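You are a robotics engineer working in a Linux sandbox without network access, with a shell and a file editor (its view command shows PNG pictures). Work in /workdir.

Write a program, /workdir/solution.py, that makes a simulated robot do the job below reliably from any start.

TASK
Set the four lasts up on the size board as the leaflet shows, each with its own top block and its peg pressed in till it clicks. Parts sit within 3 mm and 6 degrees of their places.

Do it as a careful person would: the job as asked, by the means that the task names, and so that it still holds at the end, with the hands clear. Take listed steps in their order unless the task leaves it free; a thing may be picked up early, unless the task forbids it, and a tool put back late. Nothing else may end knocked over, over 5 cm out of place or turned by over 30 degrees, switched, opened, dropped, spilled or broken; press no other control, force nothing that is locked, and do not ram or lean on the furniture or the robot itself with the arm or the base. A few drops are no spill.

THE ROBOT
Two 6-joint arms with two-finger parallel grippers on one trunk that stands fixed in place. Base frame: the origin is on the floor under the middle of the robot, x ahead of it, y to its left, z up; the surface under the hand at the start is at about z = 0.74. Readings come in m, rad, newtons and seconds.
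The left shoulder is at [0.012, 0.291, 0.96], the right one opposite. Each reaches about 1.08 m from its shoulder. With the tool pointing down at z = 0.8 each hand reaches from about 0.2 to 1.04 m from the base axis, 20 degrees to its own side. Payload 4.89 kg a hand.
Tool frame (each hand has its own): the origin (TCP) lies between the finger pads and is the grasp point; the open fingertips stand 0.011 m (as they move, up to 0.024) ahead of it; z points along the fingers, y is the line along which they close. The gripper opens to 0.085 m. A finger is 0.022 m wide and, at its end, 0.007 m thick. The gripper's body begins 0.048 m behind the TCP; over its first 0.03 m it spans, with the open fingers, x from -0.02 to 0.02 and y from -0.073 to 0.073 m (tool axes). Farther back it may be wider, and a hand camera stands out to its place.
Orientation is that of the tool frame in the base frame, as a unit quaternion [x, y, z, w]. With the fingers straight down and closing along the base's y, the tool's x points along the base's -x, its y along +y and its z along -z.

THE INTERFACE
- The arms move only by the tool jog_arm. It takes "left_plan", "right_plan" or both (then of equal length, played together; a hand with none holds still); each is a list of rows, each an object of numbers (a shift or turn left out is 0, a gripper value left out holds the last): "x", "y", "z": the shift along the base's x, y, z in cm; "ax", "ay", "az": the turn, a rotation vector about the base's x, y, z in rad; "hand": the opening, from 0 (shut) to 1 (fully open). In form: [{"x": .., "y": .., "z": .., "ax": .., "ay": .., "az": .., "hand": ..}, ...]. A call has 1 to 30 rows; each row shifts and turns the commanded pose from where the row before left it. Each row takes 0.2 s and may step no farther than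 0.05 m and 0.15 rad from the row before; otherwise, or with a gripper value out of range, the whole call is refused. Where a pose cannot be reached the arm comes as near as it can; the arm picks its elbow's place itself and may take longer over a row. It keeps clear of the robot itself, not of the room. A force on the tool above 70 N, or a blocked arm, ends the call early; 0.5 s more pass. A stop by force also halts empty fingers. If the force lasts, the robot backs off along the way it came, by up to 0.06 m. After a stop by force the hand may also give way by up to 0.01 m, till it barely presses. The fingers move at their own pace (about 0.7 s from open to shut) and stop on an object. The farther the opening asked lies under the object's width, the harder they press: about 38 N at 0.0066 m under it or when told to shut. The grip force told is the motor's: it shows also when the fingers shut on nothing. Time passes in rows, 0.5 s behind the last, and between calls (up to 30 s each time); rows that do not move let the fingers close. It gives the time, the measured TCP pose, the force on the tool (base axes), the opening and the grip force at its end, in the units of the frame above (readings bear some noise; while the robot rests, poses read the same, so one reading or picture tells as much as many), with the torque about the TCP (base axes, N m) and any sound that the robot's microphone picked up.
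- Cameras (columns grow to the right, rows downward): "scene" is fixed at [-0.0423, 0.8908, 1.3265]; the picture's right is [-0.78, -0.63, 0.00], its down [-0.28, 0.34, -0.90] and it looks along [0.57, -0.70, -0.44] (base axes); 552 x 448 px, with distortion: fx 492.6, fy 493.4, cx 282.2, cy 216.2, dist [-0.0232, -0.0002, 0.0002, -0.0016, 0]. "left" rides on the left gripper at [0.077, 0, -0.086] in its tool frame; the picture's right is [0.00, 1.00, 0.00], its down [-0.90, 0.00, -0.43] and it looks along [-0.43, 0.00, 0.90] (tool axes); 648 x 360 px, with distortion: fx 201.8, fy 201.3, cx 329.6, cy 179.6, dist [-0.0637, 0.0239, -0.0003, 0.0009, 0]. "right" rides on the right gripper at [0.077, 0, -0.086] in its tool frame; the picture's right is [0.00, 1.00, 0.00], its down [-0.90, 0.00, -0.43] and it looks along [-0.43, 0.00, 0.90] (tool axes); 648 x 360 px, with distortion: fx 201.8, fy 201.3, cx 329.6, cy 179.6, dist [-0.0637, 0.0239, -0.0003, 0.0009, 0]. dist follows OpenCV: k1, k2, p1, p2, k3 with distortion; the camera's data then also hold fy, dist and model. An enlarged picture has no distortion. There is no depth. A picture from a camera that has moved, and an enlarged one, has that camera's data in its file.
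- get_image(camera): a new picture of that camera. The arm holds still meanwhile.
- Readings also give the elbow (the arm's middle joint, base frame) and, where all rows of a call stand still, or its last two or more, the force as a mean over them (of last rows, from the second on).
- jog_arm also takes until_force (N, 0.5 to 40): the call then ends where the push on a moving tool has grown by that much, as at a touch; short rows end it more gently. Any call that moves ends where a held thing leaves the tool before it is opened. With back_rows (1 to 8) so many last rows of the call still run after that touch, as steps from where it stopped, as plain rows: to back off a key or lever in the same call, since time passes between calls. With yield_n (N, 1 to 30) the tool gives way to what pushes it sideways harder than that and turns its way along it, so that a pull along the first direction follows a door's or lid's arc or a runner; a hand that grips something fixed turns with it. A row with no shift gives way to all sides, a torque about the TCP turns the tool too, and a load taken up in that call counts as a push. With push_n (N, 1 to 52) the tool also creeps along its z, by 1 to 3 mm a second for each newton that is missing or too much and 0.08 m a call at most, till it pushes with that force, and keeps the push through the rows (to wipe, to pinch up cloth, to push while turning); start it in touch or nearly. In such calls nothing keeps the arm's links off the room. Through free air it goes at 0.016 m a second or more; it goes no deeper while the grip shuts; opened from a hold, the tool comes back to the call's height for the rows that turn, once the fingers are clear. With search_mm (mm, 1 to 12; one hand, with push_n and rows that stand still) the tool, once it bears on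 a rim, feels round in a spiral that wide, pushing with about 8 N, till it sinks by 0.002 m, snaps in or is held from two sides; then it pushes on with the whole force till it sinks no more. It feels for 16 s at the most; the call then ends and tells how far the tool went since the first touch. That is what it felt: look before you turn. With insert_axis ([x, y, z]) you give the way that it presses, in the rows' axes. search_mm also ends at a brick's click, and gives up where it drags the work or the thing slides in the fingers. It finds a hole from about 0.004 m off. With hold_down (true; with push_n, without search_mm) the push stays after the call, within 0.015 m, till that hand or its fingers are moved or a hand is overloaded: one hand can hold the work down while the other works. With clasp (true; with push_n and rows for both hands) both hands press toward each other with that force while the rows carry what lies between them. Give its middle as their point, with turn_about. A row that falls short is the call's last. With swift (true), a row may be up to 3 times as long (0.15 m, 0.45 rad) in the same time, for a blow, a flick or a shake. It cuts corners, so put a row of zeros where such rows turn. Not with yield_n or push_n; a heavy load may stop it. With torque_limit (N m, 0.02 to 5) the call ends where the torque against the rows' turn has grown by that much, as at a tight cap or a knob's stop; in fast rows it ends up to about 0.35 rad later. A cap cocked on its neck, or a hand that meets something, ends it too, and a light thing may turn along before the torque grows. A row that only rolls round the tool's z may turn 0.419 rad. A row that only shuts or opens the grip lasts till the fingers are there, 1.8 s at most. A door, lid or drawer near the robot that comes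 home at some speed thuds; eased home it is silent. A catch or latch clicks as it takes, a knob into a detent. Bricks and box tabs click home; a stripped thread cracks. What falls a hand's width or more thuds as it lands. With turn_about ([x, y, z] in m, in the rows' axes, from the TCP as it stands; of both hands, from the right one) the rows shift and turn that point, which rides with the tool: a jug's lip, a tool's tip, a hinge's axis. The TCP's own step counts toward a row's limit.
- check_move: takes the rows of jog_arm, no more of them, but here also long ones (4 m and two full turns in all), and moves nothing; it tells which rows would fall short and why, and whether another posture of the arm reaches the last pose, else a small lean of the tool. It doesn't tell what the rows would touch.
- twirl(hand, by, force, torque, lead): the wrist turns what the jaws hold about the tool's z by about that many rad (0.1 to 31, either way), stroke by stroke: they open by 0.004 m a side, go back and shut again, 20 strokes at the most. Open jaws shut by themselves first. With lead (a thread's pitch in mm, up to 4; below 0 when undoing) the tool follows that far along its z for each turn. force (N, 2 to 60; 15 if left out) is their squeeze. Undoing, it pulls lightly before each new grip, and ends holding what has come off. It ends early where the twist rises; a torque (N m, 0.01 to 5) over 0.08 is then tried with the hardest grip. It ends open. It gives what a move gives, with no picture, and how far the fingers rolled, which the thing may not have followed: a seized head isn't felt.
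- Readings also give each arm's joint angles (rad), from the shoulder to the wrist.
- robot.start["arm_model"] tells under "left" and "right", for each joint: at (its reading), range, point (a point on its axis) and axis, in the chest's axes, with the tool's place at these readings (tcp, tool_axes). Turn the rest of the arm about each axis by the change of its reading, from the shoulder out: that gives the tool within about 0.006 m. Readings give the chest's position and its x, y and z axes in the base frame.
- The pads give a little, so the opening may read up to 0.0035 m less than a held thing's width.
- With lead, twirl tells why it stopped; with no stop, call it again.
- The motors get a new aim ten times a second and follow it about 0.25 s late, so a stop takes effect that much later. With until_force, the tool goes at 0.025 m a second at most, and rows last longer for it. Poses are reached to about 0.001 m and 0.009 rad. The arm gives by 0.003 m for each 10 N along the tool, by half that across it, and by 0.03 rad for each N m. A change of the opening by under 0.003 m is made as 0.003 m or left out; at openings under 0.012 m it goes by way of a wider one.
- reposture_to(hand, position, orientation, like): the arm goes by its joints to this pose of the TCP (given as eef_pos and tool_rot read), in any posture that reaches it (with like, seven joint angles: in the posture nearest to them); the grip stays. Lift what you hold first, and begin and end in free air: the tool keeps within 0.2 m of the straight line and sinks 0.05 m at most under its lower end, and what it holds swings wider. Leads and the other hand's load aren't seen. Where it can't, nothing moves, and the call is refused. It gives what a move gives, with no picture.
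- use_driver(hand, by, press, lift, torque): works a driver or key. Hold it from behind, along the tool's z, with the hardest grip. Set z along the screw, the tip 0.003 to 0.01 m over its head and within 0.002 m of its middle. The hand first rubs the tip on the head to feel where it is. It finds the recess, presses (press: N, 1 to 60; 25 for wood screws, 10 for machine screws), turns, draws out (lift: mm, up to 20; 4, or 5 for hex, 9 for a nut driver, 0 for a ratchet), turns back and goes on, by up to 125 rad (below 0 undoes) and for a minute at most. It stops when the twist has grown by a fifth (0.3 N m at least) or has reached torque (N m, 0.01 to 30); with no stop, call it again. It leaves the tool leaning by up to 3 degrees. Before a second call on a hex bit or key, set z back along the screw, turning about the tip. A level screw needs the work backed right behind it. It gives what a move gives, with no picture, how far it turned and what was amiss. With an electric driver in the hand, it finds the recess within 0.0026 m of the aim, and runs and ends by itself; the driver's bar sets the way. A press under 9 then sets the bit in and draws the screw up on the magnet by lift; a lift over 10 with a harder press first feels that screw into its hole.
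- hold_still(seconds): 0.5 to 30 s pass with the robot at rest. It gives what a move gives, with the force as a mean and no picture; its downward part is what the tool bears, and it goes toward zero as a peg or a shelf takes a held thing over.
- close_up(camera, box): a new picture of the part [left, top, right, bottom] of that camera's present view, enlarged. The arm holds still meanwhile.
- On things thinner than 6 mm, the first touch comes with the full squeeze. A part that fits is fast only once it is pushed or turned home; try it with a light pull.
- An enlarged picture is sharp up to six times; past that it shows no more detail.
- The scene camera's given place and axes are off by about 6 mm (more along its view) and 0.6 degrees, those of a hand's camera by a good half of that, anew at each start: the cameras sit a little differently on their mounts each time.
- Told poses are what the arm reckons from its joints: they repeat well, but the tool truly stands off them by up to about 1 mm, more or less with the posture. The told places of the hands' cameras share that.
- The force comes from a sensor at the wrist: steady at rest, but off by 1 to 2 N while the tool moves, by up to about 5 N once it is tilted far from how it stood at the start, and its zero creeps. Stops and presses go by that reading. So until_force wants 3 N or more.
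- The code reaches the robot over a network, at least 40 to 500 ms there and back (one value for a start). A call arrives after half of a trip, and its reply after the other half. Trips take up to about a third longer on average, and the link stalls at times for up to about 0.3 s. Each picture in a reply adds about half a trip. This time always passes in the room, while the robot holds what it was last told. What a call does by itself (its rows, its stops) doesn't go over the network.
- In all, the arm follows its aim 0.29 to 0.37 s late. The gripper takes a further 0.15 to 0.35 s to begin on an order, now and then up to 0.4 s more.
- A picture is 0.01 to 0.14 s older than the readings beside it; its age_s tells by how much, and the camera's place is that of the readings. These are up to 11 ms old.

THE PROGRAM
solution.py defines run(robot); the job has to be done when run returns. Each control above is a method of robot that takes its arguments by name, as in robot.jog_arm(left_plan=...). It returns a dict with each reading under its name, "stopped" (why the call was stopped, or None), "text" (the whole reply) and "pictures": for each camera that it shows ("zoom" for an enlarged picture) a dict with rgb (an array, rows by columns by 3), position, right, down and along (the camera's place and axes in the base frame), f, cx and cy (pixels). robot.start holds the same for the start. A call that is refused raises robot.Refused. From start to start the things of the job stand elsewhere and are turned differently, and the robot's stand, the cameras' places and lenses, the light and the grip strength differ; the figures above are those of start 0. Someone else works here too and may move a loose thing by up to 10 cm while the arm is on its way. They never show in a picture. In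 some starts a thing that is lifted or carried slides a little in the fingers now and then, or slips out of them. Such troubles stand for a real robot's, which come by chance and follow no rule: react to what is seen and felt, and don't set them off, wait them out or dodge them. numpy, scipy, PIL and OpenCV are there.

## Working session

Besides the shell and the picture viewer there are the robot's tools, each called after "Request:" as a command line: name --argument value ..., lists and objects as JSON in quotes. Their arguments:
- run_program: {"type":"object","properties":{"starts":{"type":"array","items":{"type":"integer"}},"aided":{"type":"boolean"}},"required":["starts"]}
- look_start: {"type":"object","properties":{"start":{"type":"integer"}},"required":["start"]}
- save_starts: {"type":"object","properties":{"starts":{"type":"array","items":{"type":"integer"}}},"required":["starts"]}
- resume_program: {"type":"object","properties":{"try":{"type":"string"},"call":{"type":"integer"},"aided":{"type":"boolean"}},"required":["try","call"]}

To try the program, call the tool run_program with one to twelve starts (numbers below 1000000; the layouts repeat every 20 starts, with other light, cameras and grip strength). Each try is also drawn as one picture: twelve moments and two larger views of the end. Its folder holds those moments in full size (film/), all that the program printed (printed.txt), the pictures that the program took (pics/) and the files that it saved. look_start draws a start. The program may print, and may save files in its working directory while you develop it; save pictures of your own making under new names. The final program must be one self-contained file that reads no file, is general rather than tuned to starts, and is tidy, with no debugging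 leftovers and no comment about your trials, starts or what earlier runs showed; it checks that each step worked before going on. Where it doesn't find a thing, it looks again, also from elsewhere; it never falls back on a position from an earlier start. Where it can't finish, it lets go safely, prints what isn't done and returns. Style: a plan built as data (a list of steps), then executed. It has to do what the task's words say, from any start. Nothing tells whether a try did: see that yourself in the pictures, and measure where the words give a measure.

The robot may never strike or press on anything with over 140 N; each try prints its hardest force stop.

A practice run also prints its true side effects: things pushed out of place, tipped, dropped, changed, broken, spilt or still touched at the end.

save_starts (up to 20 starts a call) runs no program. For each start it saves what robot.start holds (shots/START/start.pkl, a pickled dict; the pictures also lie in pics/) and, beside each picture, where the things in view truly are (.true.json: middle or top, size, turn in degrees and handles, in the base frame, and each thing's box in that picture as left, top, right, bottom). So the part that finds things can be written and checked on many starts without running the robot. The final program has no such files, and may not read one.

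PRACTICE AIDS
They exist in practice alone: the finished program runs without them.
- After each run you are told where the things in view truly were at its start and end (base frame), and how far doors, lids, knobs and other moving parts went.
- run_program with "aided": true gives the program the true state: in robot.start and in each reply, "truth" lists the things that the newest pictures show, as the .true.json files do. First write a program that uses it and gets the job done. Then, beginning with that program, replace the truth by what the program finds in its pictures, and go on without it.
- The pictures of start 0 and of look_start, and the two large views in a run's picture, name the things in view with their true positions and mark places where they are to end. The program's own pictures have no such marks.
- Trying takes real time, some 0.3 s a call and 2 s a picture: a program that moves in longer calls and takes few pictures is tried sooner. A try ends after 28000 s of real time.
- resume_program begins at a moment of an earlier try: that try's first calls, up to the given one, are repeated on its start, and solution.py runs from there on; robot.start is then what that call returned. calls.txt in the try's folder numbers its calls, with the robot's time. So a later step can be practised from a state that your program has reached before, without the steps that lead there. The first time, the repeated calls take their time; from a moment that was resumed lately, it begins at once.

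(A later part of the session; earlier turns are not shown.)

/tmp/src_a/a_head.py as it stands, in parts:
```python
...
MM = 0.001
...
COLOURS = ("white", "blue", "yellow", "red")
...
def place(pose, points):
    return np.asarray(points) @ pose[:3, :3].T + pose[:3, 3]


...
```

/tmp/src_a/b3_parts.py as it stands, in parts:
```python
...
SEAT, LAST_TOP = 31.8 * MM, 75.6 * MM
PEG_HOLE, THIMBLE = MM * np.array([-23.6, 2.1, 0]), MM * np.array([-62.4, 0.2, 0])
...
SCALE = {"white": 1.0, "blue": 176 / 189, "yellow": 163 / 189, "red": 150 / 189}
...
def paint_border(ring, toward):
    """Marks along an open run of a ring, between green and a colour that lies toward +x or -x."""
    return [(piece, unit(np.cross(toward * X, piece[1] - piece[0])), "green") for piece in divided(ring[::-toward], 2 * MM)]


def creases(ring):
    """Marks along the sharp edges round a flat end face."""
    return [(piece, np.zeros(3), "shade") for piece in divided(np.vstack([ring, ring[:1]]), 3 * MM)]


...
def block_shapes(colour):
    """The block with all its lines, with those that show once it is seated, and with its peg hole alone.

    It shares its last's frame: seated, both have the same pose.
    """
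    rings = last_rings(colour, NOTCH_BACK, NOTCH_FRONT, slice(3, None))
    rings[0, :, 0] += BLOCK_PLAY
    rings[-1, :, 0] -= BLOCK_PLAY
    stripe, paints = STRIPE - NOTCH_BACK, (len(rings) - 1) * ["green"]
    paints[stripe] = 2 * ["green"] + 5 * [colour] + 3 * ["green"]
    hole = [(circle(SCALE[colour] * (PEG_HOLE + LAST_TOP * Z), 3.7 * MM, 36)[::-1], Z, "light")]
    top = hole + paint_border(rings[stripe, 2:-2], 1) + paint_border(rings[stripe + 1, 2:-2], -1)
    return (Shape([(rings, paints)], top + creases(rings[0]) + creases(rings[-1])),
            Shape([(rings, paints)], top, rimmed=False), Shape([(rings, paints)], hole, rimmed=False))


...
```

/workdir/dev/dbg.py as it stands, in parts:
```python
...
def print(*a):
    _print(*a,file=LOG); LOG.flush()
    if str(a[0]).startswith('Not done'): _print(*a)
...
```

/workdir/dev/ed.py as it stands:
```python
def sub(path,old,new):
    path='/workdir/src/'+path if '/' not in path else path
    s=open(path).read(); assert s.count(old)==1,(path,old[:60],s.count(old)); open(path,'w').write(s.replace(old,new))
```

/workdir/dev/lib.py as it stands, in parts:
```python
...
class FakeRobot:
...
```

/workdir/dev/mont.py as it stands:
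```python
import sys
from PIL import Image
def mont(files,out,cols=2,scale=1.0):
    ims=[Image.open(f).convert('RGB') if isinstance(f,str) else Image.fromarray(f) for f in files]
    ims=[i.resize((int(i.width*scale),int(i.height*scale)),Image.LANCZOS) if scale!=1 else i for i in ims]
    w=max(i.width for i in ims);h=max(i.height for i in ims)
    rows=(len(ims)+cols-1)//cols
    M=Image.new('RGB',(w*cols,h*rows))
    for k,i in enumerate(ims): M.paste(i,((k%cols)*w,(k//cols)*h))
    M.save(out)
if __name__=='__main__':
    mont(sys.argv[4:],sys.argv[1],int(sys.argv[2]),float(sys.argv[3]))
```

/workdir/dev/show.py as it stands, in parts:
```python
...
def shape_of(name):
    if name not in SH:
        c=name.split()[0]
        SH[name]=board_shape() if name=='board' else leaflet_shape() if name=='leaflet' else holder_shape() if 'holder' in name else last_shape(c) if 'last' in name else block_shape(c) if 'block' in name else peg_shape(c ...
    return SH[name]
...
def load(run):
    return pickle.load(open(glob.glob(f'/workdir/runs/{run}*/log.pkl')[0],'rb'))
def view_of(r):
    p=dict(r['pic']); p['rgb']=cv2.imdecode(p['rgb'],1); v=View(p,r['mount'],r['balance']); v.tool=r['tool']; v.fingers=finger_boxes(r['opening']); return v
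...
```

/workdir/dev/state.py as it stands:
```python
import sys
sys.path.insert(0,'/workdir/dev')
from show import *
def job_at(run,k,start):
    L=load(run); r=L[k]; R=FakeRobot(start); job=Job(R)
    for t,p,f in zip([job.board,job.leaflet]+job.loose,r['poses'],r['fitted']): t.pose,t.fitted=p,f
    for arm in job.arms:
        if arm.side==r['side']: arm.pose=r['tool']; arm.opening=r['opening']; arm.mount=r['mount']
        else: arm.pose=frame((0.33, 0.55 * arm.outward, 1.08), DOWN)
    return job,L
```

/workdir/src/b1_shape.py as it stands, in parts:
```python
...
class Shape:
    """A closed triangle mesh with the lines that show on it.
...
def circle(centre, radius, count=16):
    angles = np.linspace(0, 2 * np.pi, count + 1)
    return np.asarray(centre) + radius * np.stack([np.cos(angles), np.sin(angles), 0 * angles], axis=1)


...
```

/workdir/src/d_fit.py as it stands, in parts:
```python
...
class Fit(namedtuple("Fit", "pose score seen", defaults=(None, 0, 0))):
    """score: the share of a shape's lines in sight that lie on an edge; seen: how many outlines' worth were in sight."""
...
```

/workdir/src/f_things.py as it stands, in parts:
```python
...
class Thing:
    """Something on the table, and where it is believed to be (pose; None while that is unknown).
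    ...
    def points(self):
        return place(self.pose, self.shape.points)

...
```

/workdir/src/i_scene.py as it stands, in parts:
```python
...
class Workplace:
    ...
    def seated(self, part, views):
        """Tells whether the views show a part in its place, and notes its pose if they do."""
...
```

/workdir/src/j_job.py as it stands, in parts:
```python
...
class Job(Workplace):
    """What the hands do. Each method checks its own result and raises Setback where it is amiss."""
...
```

```bash
cd /workdir && for r in 018 021 023; do echo "== $r"; for d in runs/${r}_start*; do awk '/^==/{k=$3} /feel put_in/ && k=="top"{printf "%s ", $5}' $d/dbg.txt; echo; done; done; grep -n -A14 "^== white top" runs/023_start78/dbg.txt | cut -c1-130 | head -40
```

```text
== 018
3.1 2.8 3.2 3.2 
3.0 3.1 3.5 3.2 

3.7 3.8 3.0 3.3 
2.9 
2.7 3.3 2.5 3.4 
3.2 3.1 3.3 2.9 
3.2 13.4 4.2 2.8 3.0 
3.7 3.2 3.6 3.6 
3.0 3.3 3.1 3.4 
== 021
3.2 2.7 2.6 2.8 
3.2 3.2 3.2 3.2 
3.1 3.1 2.8 3.2 
3.3 3.3 3.4 3.3 
3.0 3.0 3.0 3.2 
3.0 3.5 3.2 3.2 
== 023
2.7 15.2 2.2 3.2 3.0 
16.2 3.0 17.5 16.6 2.6 
2.3 15.6 2.9 14.2 3.4 3.4 
2.8 3.2 3.0 2.8 
2.9 3.2 3.3 
18.5 19.2 3.6 3.8 3.6 3.4 
75:== white top block right cost 0.5 tilt 0 cam h w 38 [ 0.84 -0.28  0.76] t 479.0 call 218
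76-  #67 confirm block 0.99 1.00 -0.4 1.3 0 0 0 0.8
77-  #68 hold 0.90/0.90 0.8 0.4 -0.5 0.5 -0.1 -0.5 open 39.2 
78-  #69 hold 0.84/0.84 0.1 0 -0.1 0.1 0.2 -0.1 open 39.2 
79-  #69 take_aim last 0.73 0.10 -1.1 0 0 0 0 0
80-  #70 hold 0.84/0.84 0 0 -0.1 -0.1 0 0 open 39.2 
81-  #70 take_aim last 0.68 0.19 -1 -0.2 0 0 0 0.4
82-  feel put_in True left 18.5 [ 3.5 -0.2 -1.3]
83-  #71 hold 0.88/0.88 0 -0.1 0.1 0.1 -0.1 -0.1 open 38.8 
84-  #71 take_aim last 0.83 0.11 -1 0.1 0 0 0 -0.1
85-  #72 hold 0.85/0.85 0 0.1 0 -0.1 0 -0.1 open 38.8 
86-  #72 take_aim last 0.76 0.18 -1.2 0.4 0 0 0 -0.1
87-  feel put_in True left 19.2 [ 4.4  1.3 -1.3]
88-  #73 hold 0.84/0.84 -0.1 0 0.3 0.2 0 0 open 38.8 
89-  #73 take_aim last 0.80 0.11 -1 -0.5 0 0 0 -0.5
```

```bash
cd /workdir && for r in 021 023; do echo "== $r"; for d in runs/${r}_start*; do awk '/^==/{k=$3} /feel back/{printf "%s/%s ", $3,$5}' $d/dbg.txt; echo; done; done; grep -h "seated .* last" runs/023_start78/dbg.txt runs/023_start61/dbg.txt | cut -c1-100 | head -20; cat runs/023_start78/printed.txt | head; ls runs/023_start78
```

```text
== 021






== 023
True/3.4 False/3.3 True/4.0 True/3.7 
True/3.5 False/2.4 True/3.0 False/1.9 
True/4.4 False/2.8 True/3.3 True/3.6 
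True/3.9 True/3.1 True/3.6 True/4.6 
True/2.9 True/3.7 True/3.4 True/2.9 
True/3.5 True/3.9 True/3.8 True/3.8 
  #29 seated white last NO base 0.91 own 0.25 2.8 -0.9 -0.9 1 4.6 0.2
  #31 seated white last NO base 0.90 own 0.24 2.6 0.3 -1.4 1 4.2 -0.4
  #37 seated white last True base 0.92 own 0.81 0.3 -0.2 -0.3 -0.3 0.1 0
  #42 seated blue last True base 0.87 own 0.81 -0.5 0.1 -0.5 0 0 0.2
  #45 seated yellow last NO base 0.96 own 0.89 -1.4 3.6 2.6 0.3 0.1 16.1
  #47 seated yellow last NO base 0.95 own 0.88 -1.4 3.7 2.8 0.3 0 16.2
  #49 seated blue last True base 0.92 own 0.89 -0.3 -0.2 -0.9 0.3 -0.2 -0.3
  #54 seated yellow last True base 0.90 own 0.86 -0.2 -0.2 -0.8 0 -0.2 -0.6
  #57 seated red last NO base 0.89 own 0.06 15.3 1.1 -1.4 0 -2 -5.7
  #59 seated red last NO base 0.85 own 0.07 12.1 0.2 -0.8 1.5 -0.6 -6.8
  #61 seated yellow last True base 0.92 own 0.86 -1 0 0 0.3 0.2 -0.4
  #66 seated red last True base 0.86 own 0.87 -0.3 0 -1.2 -0.2 -0.1 0.4
  #99 seated blue last True base 0.92 own 0.91 -0.3 -0.2 -0.9 0.6 0 -0.7
  #100 seated yellow last True base 0.91 own 0.87 -0.6 0 -0.3 0.1 0 -0.3
  #101 seated red last True base 0.92 own 0.86 -0.9 0.1 0 0.3 0.1 0
  #135 seated white last True base 0.97 own 0.83 -0.3 0.1 -0.4 -0.8 -0.1 0.3
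  #136 seated blue last True base 0.92 own 0.86 -0.2 -0.1 -1.1 0.5 -0.1 -0.6
  #137 seated yellow last True base 0.91 own 0.84 -0.7 0.3 -0.1 0.1 0.2 -0.5
  #155 seated blue last True base 0.92 own 0.86 -0.3 0 -1 0.4 0 -0.6
  #156 seated yellow last True base 0.93 own 0.84 -0.6 0.2 0 0.3 0.2 -0.5
calls.txt
dbg.txt
film
film.png
log.pkl
pics
printed.txt
solution.py
```

```bash
cd /workdir && grep -h "feel back" runs/023_start7*/dbg.txt runs/023_start62/dbg.txt | cut -c1-80; grep -n "until_force" runs/023_start78/calls.txt | head -3 | cut -c1-300; for d in runs/023_start7[38] runs/023_start6[12]; do grep -h "take_aim last" $d/dbg.txt | awk '{printf "%s ", $6}'; echo; done;  for d in runs/021*; do grep -h "take_aim last" $d/dbg.txt | awk '{printf "%s ", $6}'; echo; done
```

```text
  feel back True left 3.9 [ 0.6  0.3 -3.9]
  feel back True left 3.1 [ 0.5  0.3 -3.1]
  feel back True left 3.6 [ 1.1  0.  -2.2]
  feel back True left 4.6 [ 0.5  0.2 -1.8]
  feel back True left 2.9 [ 0.6 -0.5 -3.1]
  feel back True left 3.7 [ 1.1 -0.1 -2.8]
  feel back True left 3.4 [ 0.5  0.1 -1.4]
  feel back True left 2.9 [ 2.4  0.1 -1.5]
  feel back True left 3.5 [ 1.2  0.1 -4.3]
  feel back True left 3.9 [ 1.7  0.7 -1.7]
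  feel back True left 3.8 [ 2.   0.1 -0.9]
  feel back True left 3.8 [ 0.8 -0.5 -1.8]
  feel back True left 3.5 [ 1.   0.5 -3.3]
  feel back False left 2.4 [ 6.1 -0.3 -3.5]
  feel back True left 3.0 [ 1.2 -0.6 -2.4]
  feel back False left 1.9 [ 3.7 -0.2 -0.7]
0.2 -0.1 0.5 0.4 -0.6 -0.2 0.9 0.8 
-1.1 -1 -1 -1.2 -1 -1.3 0.1 0.1 -0.2 -0.1 0 0.2 
0.7 0.6 0.3 0.3 0.6 0.3 -1 -0.8 0.7 0.3 
0.9 0.9 2.5 1.4 0.2 0.1 0.6 0.1 0.3 0.3 
-1.8 -1.6 0.3 0.3 -1.1 -1.2 1.2 0.9 
-1 -0.9 0.2 0 0.3 0.2 0.4 0.7 
0.4 0.5 -0.3 -0.7 1 1 -0.7 -0.7 
-0.1 -0.2 -0.8 -0.7 0.6 0.6 1 1 
0 -0.2 1.2 0.9 0.8 1 0.7 0.6 
2.6 -3 1.8 1.7 1 0.9 0.5 0.5 0.8 1 
```

```bash
cd /workdir && cat dev/lib.py | head -60; python3 - <<'E'
import sys; sys.path.insert(0,'dev')
import pickle,glob
L=pickle.load(open('runs/023_start74/log.pkl','rb'))
for t in L[55]['truth']: print({k:v for k,v in t.items() if k!='box'})
E
```

```text
import glob,sys,pickle,time
sys.path.insert(0,'/workdir/dev')
from mont import mont
for _f in sorted(glob.glob('/workdir/src/*.py')): exec(compile(open(_f).read(),_f,'exec'))
np.set_printoptions(suppress=True,linewidth=200,precision=4)
def draw(view,items,gain=None,im=None):
    if im is None:
        im=view.rgb; im=np.clip(im*(gain or 110/np.median(im.max(2))*0.9),0,255).astype(np.uint8)
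    for shape,pose in items:
        e=match_edges(view,shape,pose,1.5*MM)
        for p in view.outline(shape,pose,max(3*e.pixel,shape.radius/28))[1]: cv2.circle(im,(int(p[0]*8),int(p[1]*8)),6,(255,0,255),-1,cv2.LINE_AA,3)
        for p,q in zip(view.project(e.points),e.misses):
            cv2.circle(im,(int(p[0]*8),int(p[1]*8)),8,(255,0,255) if np.isnan(q) else (255,255,0) if abs(q)<max(0.7*MM,1.2*e.pixel) else (255,0,0),-1,cv2.LINE_AA,3)
    return im
import json
def start_views(s,cams=('left','right')):
    d=pickle.load(open(f'/workdir/shots/{s}/start.pkl','rb')); out=[]
    for h in cams:
        p=dict(d['pictures'][h]); K=np.array([[p['f'],0,p['cx']],[0,p['fy'],p['cy']],[0,0,1]]); K2=np.array([[p['f']*.96,0,p['cx']],[0,p['f']*.96,p['cy']],[0,0,1]])
        p['rgb']=cv2.undistort(p['rgb'],K,np.array(p['dist']),None,K2); p['f']*=.96
        v=View(p)
        if h!='scene': v.tool=frame(d[h+'_eef_pos'],Rotation.from_quat(d[h+'_tool_rot']).as_matrix()); v.fingers=finger_boxes(0.085)
        out.append(v)
    return out
def truth(s):
    T={}
    for c in ['scene','left','right']:
        for t in json.load(open(f'/workdir/shots/{s%20}/pics/000_{c}.true.json'))['things']: T[tname(t)]=t
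    return T
def tname(t):
    n=t['name']
    if 'peg' in n: return {60:'red',63:'yellow',66:'blue',69:'white'}[round(t['size'][2]*1000)]+' peg'
    if 'leaflet' in n: return 'leaflet'
    return n.split('-')[0]+(' last' if 'toed' in n else ' block')
class FakeRobot:
    def __init__(s,n): s.start=pickle.load(open(f'/workdir/shots/{n%20}/start.pkl','rb'))
def load_survey(path):
    L=pickle.load(open(path,'rb')); out={}
    for h in HANDS:
        R=[l for l in L if l['side']==h]; bal=colour_balance(View(R[0]['pic']))
        for l in R:
            v=l['v']=View(l['pic'],np.eye(4),bal); v.tool=l['tool']; v.fingers=finger_boxes(l['opening']); v.tag=l['tag']; v.side=h
        out[h]=[l['v'] for l in R]
    return out
def board_seed(v,B):
    px=v.patches('wood')[0]; (cx,cy),size,ang=cv2.minAreaRect(np.float32(v.on_plane(px,TABLE+BOARD_SIZE[2])[:,:2])); fits=[]
    for k in range(4):
        R=turn(Z*(np.radians(ang)+k*np.pi/2)); fits.append(fit(B,frame(np.r_[cx,cy,TABLE]-R[:,0]*BOARD_SIZE[0]/2,R),[v],reaches=(20,12,8,5,3)))
    return max(fits,key=lambda f:f.score)
def board_seed(v,B):
    G=sorted(guesses(v,B,'wood',frame(TABLE*Z)),key=lambda g:-g[0])[:4]
    return max([fit(B,p,[v],reaches=(25,15,10,6,4,3)) for _,p in G],key=lambda f:f.score)
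class Th:
    def __init__(s,name,shape,paint,rests): s.name,s.shape,s.paint,s.rests,s.pose=name,shape,paint,rests,None
def all_things():
    up=frame(TABLE*Z); T=[Th('leaflet',leaflet_shape(),'paper',[up])]
    T+=[Th(c+' last',last_shape(c),c,[up]) for c in COLOURS]
    T+=[Th('holder',holder_shape(),'wood',[up]) for _ in 'ab']
    T+=[Th(c+' block',block_shape(c),c,[frame((TABLE-SCALE[c]*SEAT)*Z)]) for c in COLOURS]
    for c in COLOURS:
{'name': 'red-toed last', 'centre': [0.575, 0.121, 0.78], 'size': [0.15, 0.059, 0.06], 'yaw': 0.0, 'tilt': 0, 'foot_top_z': [0.75, 0.81]}
{'name': 'red-striped top block', 'centre': [0.711, 0.532, 0.758], 'size': [0.048, 0.042, 0.035], 'yaw': 113.0, 'tilt': 0, 'foot_top_z': [0.74, 0.775]}
{'name': 'yellow-toed last', 'centre': [0.581, 0.037, 0.783], 'size': [0.163, 0.064, 0.065], 'yaw': 0.0, 'tilt': 0, 'foot_top_z': [0.75, 0.815]}
{'name': 'yellow-striped top block', 'centre': [0.497, -0.503, 0.759], 'size': [0.052, 0.045, 0.038], 'yaw': 141.0, 'tilt': 0, 'foot_top_z': [0.74, 0.778]}
{'name': 'blue-toed last', 'centre': [0.588, -0.052, 0.785], 'size': [0.176, 0.069, 0.07], 'yaw': 0.0, 'tilt': 0, 'foot_top_z': [0.75, 0.82]}
{'name': 'blue-striped top block', 'centre': [0.824, 0.408, 0.761], 'size': [0.057, 0.049, 0.041], 'yaw': -41.0, 'tilt': 0, 'foot_top_z': [0.74, 0.781]}
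{'name': 'white-toed last', 'centre': [0.594, -0.141, 0.788], 'size': [0.189, 0.074, 0.076], 'yaw': 0.0, 'tilt': 0, 'foot_top_z': [0.75, 0.826]}
{'name': 'white-striped top block', 'centre': [0.594, -0.142, 0.812], 'size': [0.061, 0.053, 0.044], 'yaw': -6.0, 'tilt': 20, 'foot_top_z': [0.781, 0.844]}
{'name': 'locking peg', 'centre': [0.552, 0.442, 0.746], 'size': [0.016, 0.016, 0.06], 'yaw': -2.0, 'tilt': 83, 'foot_top_z': [0.733, 0.759]}
{'name': 'locking peg', 'centre': [0.793, -0.49, 0.746], 'size': [0.016, 0.016, 0.063], 'yaw': 27.0, 'tilt': 84, 'foot_top_z': [0.733, 0.759]}
{'name': 'locking peg', 'centre': [0.589, -0.443, 0.778], 'size': [0.016, 0.016, 0.066], 'yaw': -90.0, 'tilt': 0, 'foot_top_z': [0.745, 0.811]}
{'name': 'locking peg', 'centre': [0.645, 0.423, 0.78], 'size': [0.016, 0.016, 0.069], 'yaw': -90.0, 'tilt': 0, 'foot_top_z': [0.745, 0.814]}
{'name': 'last leaflet', 'centre': [0.851, 0.007, 0.873], 'size': [0.42, 0.193, 0.265], 'yaw': -82.0, 'tilt': 0, 'foot_top_z': [0.74, 1.005]}
```

```bash
cd /workdir && cat > dev/seattest.py <<'E'
import sys,re,os
sys.path.insert(0,'/workdir/dev')
from state import *
from multiprocessing import Pool
ZL=dict(zip(COLOURS,(0.788,0.785,0.783,0.780))); ZB=dict(zip(COLOURS,(0.803,0.800,0.796,0.792))); PS=dict(zip(COLOURS,(69,66,63,60)))
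def label(name,seat,truth):
    c=name.split()[0]; kind=name.split()[-1]; sh=shape_of(name); mid=place(seat,(sh.points.min(0)+sh.points.max(0))/2)
    for t in truth or []:
        n=t['name']
        if (kind=='peg' and 'peg' in n and round(t['size'][2]*1000)==PS[c]) or (n.startswith(c) and n.endswith(kind) and kind!='peg'):
            d=np.array(t['centre'])-mid
            if kind=='peg': return bool(np.hypot(*d[:2])<0.005 and t['tilt']<8 and abs(d[2])<0.06),d,t['tilt']
            return bool(np.hypot(*d[:2])<0.0045 and t['tilt']<2 and abs(t['centre'][2]-(ZL if kind=='last' else ZB)[c])<0.0016),d,t['tilt']
    return None,None,None
def collect():
    out=[]
    for d in sorted(glob.glob('/workdir/runs/0[12]*')):
        run=d.split('/')[-1]
        if int(run[:3])<17 or not os.path.exists(d+'/log.pkl'): continue
        L=load(run); seen={}
        for n,r in enumerate(L):
            for who,name,seat,pose in r['fits']:
                if who=='seated': seen.setdefault((name,seat.tobytes()),[seat,[]])[1].append(n)
        for (name,_),(seat,ns) in seen.items():
            labs=[label(name,seat,L[n]['truth']) for n in ns]; labs=[l for l in labs if l[0] is not None]
            out.append(dict(run=run,name=name,ns=ns,recs=[L[n] for n in ns],lab=labs[-1] if labs else (False,None,None)))
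    return out
JOB=None
def evaluate(c):
    global JOB
    JOB=JOB or Job(FakeRobot(0)); job=JOB; r=c['recs'][-1]
    for t,p,f in zip([job.board,job.leaflet]+job.loose,r['poses'],r['fitted']): t.pose,t.fitted=p,f
    part=next(p for p in job.parts if p.name==c['name']); views=[view_of(r) for r in c['recs']]
    if part.base.pose is None: return None
    part.base.fitted=True; fits=[]; re_=Thing.refit
    def spy(self,*a,**k):
        f=re_(self,*a,**k); fits.append((self,f)); return f
    Thing.refit=spy
    try: ok=job.seated(part,views)
    finally: Thing.refit=re_
    f=max((f for t,f in fits if t is part),key=lambda f:f.score,default=Fit())
    return ok,f.score,f.seen
if __name__=='__main__':
    if not os.path.exists('/tmp/seats.pkl'): pickle.dump(collect(),open('/tmp/seats.pkl','wb'))
    C=pickle.load(open('/tmp/seats.pkl','rb'))
    with Pool(2) as P: R=P.map(evaluate,C,8)
    pickle.dump(R,open('/tmp/seatres.pkl','wb'))
    for kind in('last','block','peg'):
        for lab in (True,False):
            S=[(c,r) for c,r in zip(C,R) if r and c['name'].endswith(kind) and c['lab'][0]==lab]
            print(kind,lab,len(S),'accepted',sum(r[0] for c,r in S),'score pct',np.percentile([r[1] for c,r in S],[0,2,10,50,90,98,100]).round(2),'seen',np.percentile([r[2] for c,r in S],[0,2,10,50]).round(2))
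            for i,(c,r) in enumerate(zip(C,R)):
                if r and c['name'].endswith(kind) and c['lab'][0]==lab and r[0]!=lab and (r[2]>0.1 or r[0]): print('   ',i,c['run'],c['name'],c['ns'][:3],'%.2f %.2f'%r[1:],None if c['lab'][1] is None else (c['lab'][1]*1000).round(0),c['lab'][2])
E
time python3 dev/seattest.py 2>&1 | cut -c1-170 | head -80
```

```text
last True 300 accepted 294 score pct [0.76 0.78 0.8  0.86 0.91 0.94 0.96] seen [0.67 0.8  0.85 0.9 ]
    117 018_start42 white last [32] 0.76 0.99 [2. 1. 0.] 0
    142 018_start45 blue last [28] 0.80 0.98 [ 1.  0. -0.] 0
    255 018_start54 white last [21] 0.84 1.00 [2. 2. 0.] 0
    390 021_start63 red last [60] 0.85 1.00 [ 3. -1.  0.] 0
    520 021_start69 white last [25] 0.80 1.00 [1. 1. 0.] 0
    612 021_start72 white last [24, 25] 0.89 1.78 [3. 1. 0.] 0
last False 64 accepted 6 score pct [0.04 0.04 0.07 0.14 0.86 0.89 0.9 ] seen [0.24 0.26 0.88 1.72]
    46 017_start46 red last [84] 0.87 0.95 [-0.  0.  1.] 2
    47 017_start46 red last [85, 86] 0.77 1.43 [-0.  0.  1.] 2
    170 018_start48 yellow last [86] 0.86 0.89 [-1. -1.  1.] 2
    597 021_start70 white last [131] 0.80 0.88 None None
    600 021_start70 blue last [132] 0.89 0.88 None None
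    602 021_start70 yellow last [133] 0.86 0.89 None None
block True 252 accepted 252 score pct [0.53 0.77 0.81 0.95 0.96 0.96 0.96] seen [0.38 0.39 0.42 1.  ]
block False 49 accepted 7 score pct [0.05 0.05 0.06 0.12 0.58 0.96 0.96] seen [0.42 0.46 1.   2.  ]
    171 018_start48 yellow top block [86] 0.85 0.42 [ 1. -1.  2.] 2
    598 021_start70 white top block [131] 0.82 0.54 None None
    601 021_start70 blue top block [132] 0.96 1.00 None None
    603 021_start70 yellow top block [133] 0.96 1.00 None None
    846 023_start74 white top block [56, 57, 58] 0.65 3.00 [ 7. -2.  8.] 20
    849 023_start74 white top block [60, 61] 0.53 2.00 [ 7. -3.  8.] 20
    863 023_start74 white top block [139, 140] 0.56 2.00 [ 7. -2.  8.] 20
peg True 197 accepted 197 score pct [0.56 0.6  0.68 0.82 0.95 0.96 0.96] seen [0.31 0.32 0.34 0.57]
peg False 63 accepted 2 score pct [0.13 0.14 0.18 0.23 0.43 0.57 0.86] seen [0.25 0.28 0.63 1.41]
    599 021_start70 white peg [131] 0.86 0.33 None None
    781 023_start65 blue peg [98, 99] 0.59 0.25 [-157.   33.  -92.] 84
real	0m57.859s
user	1m51.609s
sys	0m1.330s
```

```bash
cd /workdir && python3 - <<'E'
import pickle
C=pickle.load(open('/tmp/seats.pkl','rb')); R=pickle.load(open('/tmp/seatres.pkl','rb'))
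for kind,lo,hi in (('block',0.8,0.35),('peg',0.64,0.4)):
  for c,r in zip(C,R):
    if r and c['name'].endswith(kind) and ((c['lab'][0] and r[1]<lo) or (not c['lab'][0] and r[1]>hi and c['lab'][1] is not None)): print(c['lab'][0],c['run'],c['name'],c['ns'][:3],'%.2f %.2f'%r[1:],r[0],c['lab'][2])
E
python3 dev/show.py 023_start74 56 57 60 139
```

```text
True 017_start46 red top block [97] 0.79 0.42 True 0
True 017_start55 blue top block [81] 0.74 0.52 True 0
False 018_start48 yellow top block [86] 0.85 0.42 True 2
True 018_start52 blue top block [82] 0.78 0.57 True 0
True 018_start53 blue top block [96] 0.74 0.52 True 0
True 018_start53 yellow top block [97] 0.78 0.45 True 0
True 018_start53 red top block [98] 0.78 0.41 True 0
True 018_start54 blue top block [85] 0.77 0.56 True 0
True 018_start58 blue top block [84] 0.78 0.57 True 0
True 019_start60 blue top block [115] 0.78 0.57 True 0
True 021_start63 blue top block [104] 0.78 0.51 True 0
True 021_start69 blue top block [110] 0.76 0.52 True 0
True 021_start72 white top block [157, 158] 0.53 2.00 True 0
True 023_start62 white top block [74] 0.77 1.00 True 0
False 023_start73 blue top block [76, 77] 0.53 0.46 False 0
True 023_start73 white top block [130] 0.78 0.54 True 0
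True 023_start73 blue top block [174] 0.76 0.52 True 0
False 023_start74 white top block [52, 53] 0.44 2.00 False 20
False 023_start74 white top block [54, 55] 0.45 2.00 False 20
False 023_start74 white top block [56, 57, 58] 0.65 3.00 True 20
False 023_start74 white top block [59] 0.44 1.00 False 20
False 023_start74 white top block [60, 61] 0.53 2.00 True 20
False 023_start74 white top block [138] 0.44 1.00 False 20
False 023_start74 white top block [139, 140] 0.56 2.00 True 20
True 018_start50 yellow peg [97] 0.57 0.53 True 1
True 018_start52 red peg [84] 0.62 0.58 True 0
True 019_start67 red peg [110] 0.60 0.57 True 0
True 021_start63 yellow peg [123] 0.60 0.54 True 0
False 021_start70 white peg [116, 117] 0.44 0.89 False 84
False 021_start70 white peg [120, 121] 0.47 0.27 False 84
False 021_start72 white peg [121, 122] 0.42 0.33 False 84
False 021_start72 white peg [129, 130] 0.47 0.73 False 84
False 023_start65 blue peg [98, 99] 0.59 0.25 True 84
True 023_start73 yellow peg [166] 0.57 0.54 True 0
True 023_start73 yellow peg [175] 0.56 0.52 True 0
False 023_start74 white peg [134, 135] 0.45 1.40 False 84
False 023_start74 white peg [161, 162, 201] 0.41 3.68 False 85
False 023_start74 white peg [188, 189] 0.43 0.47 False 85
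```

View /workdir/pics/a.png

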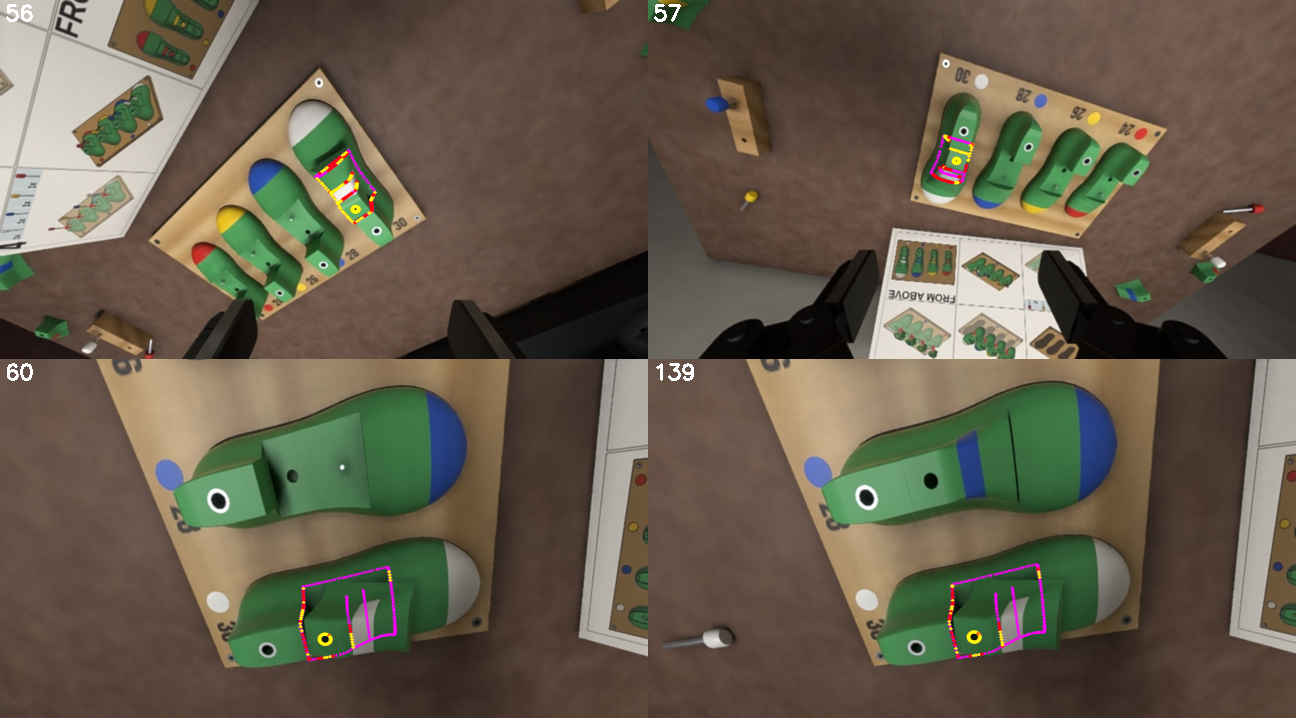

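```bash
cd /workdir && grep -n -B8 -A6 "#157 seated white top" runs/021_start72/dbg.txt | cut -c1-140; python3 dev/show.py 021_start72 157 158
```

```text
222-  #152 confirm last 0.76 0.95 1.7 1.4 0 0 0 -0.2
223-  #153 hold 0.78/0.80 0.3 -0.3 -0.9 0.4 -0.2 1.1 open 28.3 
224-  #154 hold 0.77/0.81 0.1 0 -0.3 0.1 -0.4 0.1 open 28.3 
225-  #154 take_aim board 0.87 0.19 1.4 0.9 0 0 0 -0.1
226-  #155 hold 0.78/0.78 0.2 0 -0.2 -0.1 -0.3 0 open 28.3 
227-  #155 take_aim board 0.89 0.16 1.4 0.5 0 0 0 0
228-  feel put_in True left 3.9 [-0.2 -1.4 -2. ]
229-  #156 seated white last True base 0.84 own 0.83 -0.2 0.3 0.2 -0.1 0.3 -0.1
230:  #157 seated white top block True base 0.84 own 0.53 0.5 -0.8 0 0 0 0.6
231-  #159 seated white peg True base 0.89 own 0.88 0.1 0.9 -2.3 -0.2 -0.1 0
232-  feel press True left 3.9 [ 1.5 -1.1  1.1]
233-  push 15 [863.4]
234-  push 22 [863.4]
235-  push 30 [863.3]
236-  push 38 [863.3]
```

View /workdir/pics/a.png

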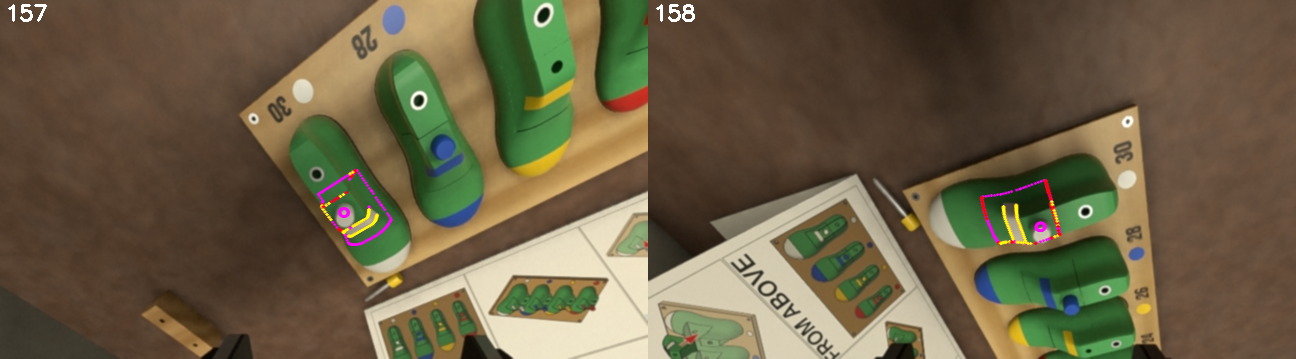

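```bash
cd /workdir && cat dev/ed.py && python3 - <<'E'
import sys; sys.path.insert(0,'dev')
from ed import sub
sub('src/b3_parts.py','''    hole = [(circle(SCALE[colour] * (PEG_HOLE + LAST_TOP * Z), 3.7 * MM, 36)[::-1], Z, "light")]
    top = hole + paint_border(rings[stripe, 2:-2], 1) + paint_border(rings[stripe + 1, 2:-2], -1)
    return (Shape([(rings, paints)], top + creases(rings[0]) + creases(rings[-1])),
            Shape([(rings, paints)], top, rimmed=False), Shape([(rings, paints)], hole, rimmed=False))
''','''    hole = circle(SCALE[colour] * (PEG_HOLE + LAST_TOP * Z), 3.7 * MM, 36)[::-1]
    borders = paint_border(rings[stripe, 2:-2], 1) + paint_border(rings[stripe + 1, 2:-2], -1)
    return (Shape([(rings, paints)], [(hole, Z, "light")] + borders + creases(rings[0]) + creases(rings[-1])),
            Shape([(rings, paints)], [(hole[::3], Z, "light")] + borders, rimmed=False),
            Shape([(rings, paints)], [(hole, Z, "light")], rimmed=False))
''')
E
python3 dev/seattest.py 2>&1 | cut -c1-170 | grep -A9 "^block"; python3 - <<'E'
import pickle
C=pickle.load(open('/tmp/seats.pkl','rb')); R=pickle.load(open('/tmp/seatres.pkl','rb'))
for kind,lo,hi in (('block',0.74,0.35),):
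  for c,r in zip(C,R):
    if r and c['name'].endswith(kind) and ((c['lab'][0] and r[1]<lo) or (not c['lab'][0] and r[1]>hi and c['lab'][1] is not None)): print(c['lab'][0],c['run'],c['name'],c['ns'][:3],'%.2f %.2f'%r[1:],r[0],c['lab'][2])
E
```

```text
def sub(path,old,new):
    path='/workdir/src/'+path if '/' not in path else path
    s=open(path).read(); assert s.count(old)==1,(path,old[:60],s.count(old)); open(path,'w').write(s.replace(old,new))
block True 252 accepted 252 score pct [0.64 0.76 0.81 0.93 0.94 0.95 0.95] seen [0.57 0.6  0.63 1.  ]
block False 49 accepted 5 score pct [0.   0.   0.   0.06 0.47 0.94 0.94] seen [0.   0.   0.   0.78]
    171 018_start48 yellow top block [86] 0.85 0.63 [ 1. -1.  2.] 2
    598 021_start70 white top block [131] 0.82 0.78 None None
    601 021_start70 blue top block [132] 0.94 1.00 None None
    603 021_start70 yellow top block [133] 0.94 1.00 None None
    846 023_start74 white top block [56, 57, 58] 0.51 3.00 [ 7. -2.  8.] 20
peg True 197 accepted 197 score pct [0.56 0.6  0.68 0.82 0.95 0.96 0.96] seen [0.31 0.32 0.34 0.57]
peg False 63 accepted 2 score pct [0.13 0.14 0.18 0.23 0.43 0.57 0.86] seen [0.25 0.28 0.63 1.41]
    599 021_start70 white peg [131] 0.86 0.33 None None
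    781 023_start65 blue peg [98, 99] 0.59 0.25 [-157.   33.  -92.] 84
True 017_start55 blue top block [81] 0.74 0.76 True 0
False 018_start48 yellow top block [86] 0.85 0.63 True 2
True 018_start53 blue top block [96] 0.74 0.76 True 0
True 021_start72 white top block [157, 158] 0.73 2.00 True 0
True 023_start62 white top block [74] 0.64 1.00 True 0
False 023_start74 white top block [56, 57, 58] 0.51 3.00 True 20
False 023_start74 white top block [60, 61] 0.45 2.00 False 20
False 023_start74 white top block [139, 140] 0.45 2.00 False 20
```

```bash
cd /workdir && grep -n "hole" src/b3_parts.py | cut -c1-140; grep -n "FAIR" src/i_scene.py | cut -c1-140
```

```text
51:    """The block with all its lines, with those that show once it is seated, and with its peg hole alone.
60:    hole = circle(SCALE[colour] * (PEG_HOLE + LAST_TOP * Z), 3.7 * MM, 36)[::-1]
62:    return (Shape([(rings, paints)], [(hole, Z, "light")] + borders + creases(rings[0]) + creases(rings[-1])),
63:            Shape([(rings, paints)], [(hole[::3], Z, "light")] + borders, rimmed=False),
64:            Shape([(rings, paints)], [(hole, Z, "light")], rimmed=False))
110:    """Origin: the middle of its foot; x along its two holes."""
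129:        if found.score > FAIR:
131:        return found.score > FAIR
149:        best, leeway = FAIR, np.maximum(part.LEEWAY, TOLERANCE) if part.fitted else part.LEEWAY
151:            seat = (sighted.pose if sighted.score > FAIR else base.pose) @ pose
157:        return best > FAIR
```

```bash
cd /workdir && cat dev/findtest.py | cut -c1-220; rm -f /tmp/finds.pkl; cd dev && time python3 findtest.py 2>&1 | cut -c1-150 | tail -40
```

```text
import sys,re; sys.path.insert(0,'/workdir/dev')
from show import *
import os
CACHE='/tmp/finds.pkl'
if not os.path.exists(CACHE):
    C=[]
    for d in sorted(glob.glob('/workdir/runs/01[7-9]*')+glob.glob('/workdir/runs/02[1-9]*')):
        if not os.path.exists(d+'/log.pkl'): continue
        L=pickle.load(open(d+'/log.pkl','rb'))
        for l in open(d+'/dbg.txt'):
            m=re.match(r'\s*find (.*) (True|False) (\[[\d, ]*\])',l)
            if m and 'holder' not in m[1]:
                ks=eval(m[3]); r=L[ks[-1]]
                if r['poses'][NAMES.index(m[1])] is not None or len(ks)>3: continue
                tr=[t for k in ks for t in L[k]['truth'] or [] if tname(t)==m[1].replace('top ','')]
                C.append((d[-11:],ks,[L[k] for k in ks],m[1],tr[-1] if tr else None))
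    pickle.dump(C,open(CACHE,'wb'))
C=pickle.load(open(CACHE,'rb'))
job=Job(FakeRobot(0)); things=[job.board,job.leaflet]+job.loose
def setup(c):
    run,ks,R,name,tr=c
    for t,p,f in zip(things,R[-1]['poses'],R[-1]['fitted']): t.pose,t.fitted=p,f
    return [t for t in things if t.name==name][0],[view_of(r) for r in R]
def one(c):
    part,V=setup(c); tr=c[4]; t=time.time(); S=[]
    old=Thing.search
    def search(self,*a,**k): f=old(self,*a,**k); S.append(round(float(f.score),2)); return f
    Thing.search=search; ok=job.find(part,V,True); Thing.search=old
    if not ok or not tr: return ok,None,None,S,time.time()-t,None
    P=part.shape.points; e=np.linalg.norm(place(part.pose,(P.min(0)+P.max(0))/2)-tr['centre'])*1000
    return ok,e,np.degrees(angle_between(part.pose[:3,2],Z)),S,time.time()-t,part.pose
if __name__=='__main__':
    from multiprocessing import Pool
    t=time.time()
    with Pool(2) as P: R=P.map(one,C,2)
    print(len(C),'cases %.0fs'%(time.time()-t),'longest %.0fs'%max(r[4] for r in R),'scores of good',np.percentile([max(r[3]) for r in R if r[1] is not None and r[1]<4],[0,5,20,50]))
    for i,(c,r) in enumerate(zip(C,R)):
        tr=c[4]
        if (not r[0] and tr) or (r[0] and (not tr or r[1]>4 or abs(r[2]-tr['tilt'])>10)):
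            print(i,c[0],c[1][0],c[3],'found' if r[0] else 'MISSED',r[1] and 'err %.0f tilt %.0f'%r[1:3],r[3],tr and (tr['centre'],tr['tilt']))
127 021_start70 144 blue peg found None [0.34, 0.37, 0.56] None
128 021_start70 146 blue peg found None [0.35, 0.39, 0.53] None
129 021_start70 148 blue peg found None [0.36, 0.0, 0.66] None
133 021_start72 56 white top block found err 5 tilt 13 [0.0, 0.0, 0.72] ([0.6, -0.083, 0.813], 21)
162 023_start62 86 yellow top block MISSED None [0.0, 0.0, 0.44] ([0.552, 0.044, 0.77], 138)
163 023_start62 88 yellow top block found err 125 tilt 137 [0.16, 0.17, 0.69] ([0.552, 0.044, 0.77], 138)
164 023_start62 97 yellow top block found err 132 tilt 141 [0.0, 0.0, 0.61] ([0.552, 0.044, 0.77], 138)
165 023_start62 102 yellow top block found err 79 tilt 92 [0.0, 0.0, 0.53] ([0.552, 0.044, 0.77], 138)
166 023_start62 102 yellow top block found err 79 tilt 92 [0.0, 0.0, 0.53] ([0.552, 0.044, 0.77], 138)
167 023_start62 106 yellow top block found err 445 tilt 76 [0.19, 0.33, 0.59] ([0.552, 0.044, 0.77], 138)
168 023_start62 106 yellow top block found err 445 tilt 76 [0.19, 0.33, 0.59] ([0.552, 0.044, 0.77], 138)
169 023_start62 106 yellow top block found err 445 tilt 76 [0.19, 0.33, 0.59] ([0.552, 0.044, 0.77], 138)
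170 023_start62 106 yellow top block found err 445 tilt 76 [0.19, 0.33, 0.59] ([0.552, 0.044, 0.77], 138)
171 023_start62 106 yellow top block found err 445 tilt 76 [0.19, 0.33, 0.59] ([0.552, 0.044, 0.77], 138)
172 023_start62 139 yellow top block MISSED None [0.0, 0.0, 0.47] ([0.552, 0.044, 0.77], 138)
173 023_start62 141 yellow top block found err 446 tilt 76 [0.19, 0.31, 0.59] ([0.552, 0.044, 0.77], 138)
174 023_start62 141 yellow top block found err 446 tilt 76 [0.19, 0.31, 0.59] ([0.552, 0.044, 0.77], 138)
175 023_start62 141 yellow top block found err 446 tilt 76 [0.19, 0.31, 0.59] ([0.552, 0.044, 0.77], 138)
176 023_start62 149 yellow top block found err 82 tilt 85 [0.0, 0.0, 0.57] ([0.552, 0.044, 0.77], 138)
177 023_start62 154 yellow top block found err 85 tilt 81 [0.0, 0.0, 0.58] ([0.552, 0.044, 0.77], 138)
178 023_start62 154 yellow top block found err 85 tilt 81 [0.0, 0.0, 0.58] ([0.552, 0.044, 0.77], 138)
179 023_start62 158 yellow top block found err 142 tilt 159 [0.18, 0.25, 0.65] ([0.552, 0.044, 0.77], 138)
180 023_start62 158 yellow top block found err 142 tilt 159 [0.18, 0.25, 0.65] ([0.552, 0.044, 0.77], 138)
181 023_start62 158 yellow top block found err 142 tilt 159 [0.18, 0.25, 0.65] ([0.552, 0.044, 0.77], 138)
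182 023_start62 158 yellow top block found err 142 tilt 159 [0.18, 0.25, 0.65] ([0.552, 0.044, 0.77], 138)
183 023_start62 158 yellow top block found err 142 tilt 159 [0.18, 0.25, 0.65] ([0.552, 0.044, 0.77], 138)
184 023_start62 191 yellow top block MISSED None [0.0, 0.0, 0.61] ([0.552, 0.044, 0.77], 138)
185 023_start62 193 yellow top block found err 142 tilt 160 [0.2, 0.38, 0.6] ([0.552, 0.044, 0.77], 138)
186 023_start62 193 yellow top block found err 142 tilt 160 [0.2, 0.38, 0.6] ([0.552, 0.044, 0.77], 138)
187 023_start62 193 yellow top block found err 142 tilt 160 [0.2, 0.38, 0.6] ([0.552, 0.044, 0.77], 138)
188 023_start62 193 yellow top block found err 142 tilt 160 [0.2, 0.38, 0.6] ([0.552, 0.044, 0.77], 138)
207 023_start73 136 blue peg found err 11 tilt 105 [0.34, 0.39, 0.81] ([0.644, 0.015, 0.76], 84)
209 023_start73 146 blue peg found err 4 tilt 94 [0.64, 0.66, 0.77] ([0.449, 0.029, 0.746], 84)
213 023_start74 52 white top block found err 18 tilt 98 [0.0, 0.09, 0.6] ([0.594, -0.142, 0.812], 20)
214 023_start74 52 white top block found err 18 tilt 98 [0.0, 0.09, 0.6] ([0.594, -0.142, 0.812], 20)
221 023_start74 109 red top block found err 5 tilt 100 [0.09, 0.17, 0.74] ([0.563, 0.098, 0.792], 85)
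224 023_start74 134 white peg found err 38 tilt 156 [0.54, 0.5, 0.62] ([0.308, -0.143, 0.746], 84)
228 023_start74 186 white peg found err 22 tilt 52 [0.61, 0.75, 0.78] ([0.362, -0.126, 0.746], 85)
230 023_start74 201 white peg found err 13 tilt 111 [0.68, 0.62, 0.76] ([0.563, -0.324, 0.746], 85)
241 023_start78 131 blue peg found err 13 tilt 180 [0.34, 0.36, 0.71] ([0.655, 0.051, 0.787], 180)
real	7m7.833s
user	14m3.721s
sys	0m1.257s
```

```bash
cd /workdir && python3 dev/show.py 023_start62 86 87 139 140 plain
```

```text
(no output)
```

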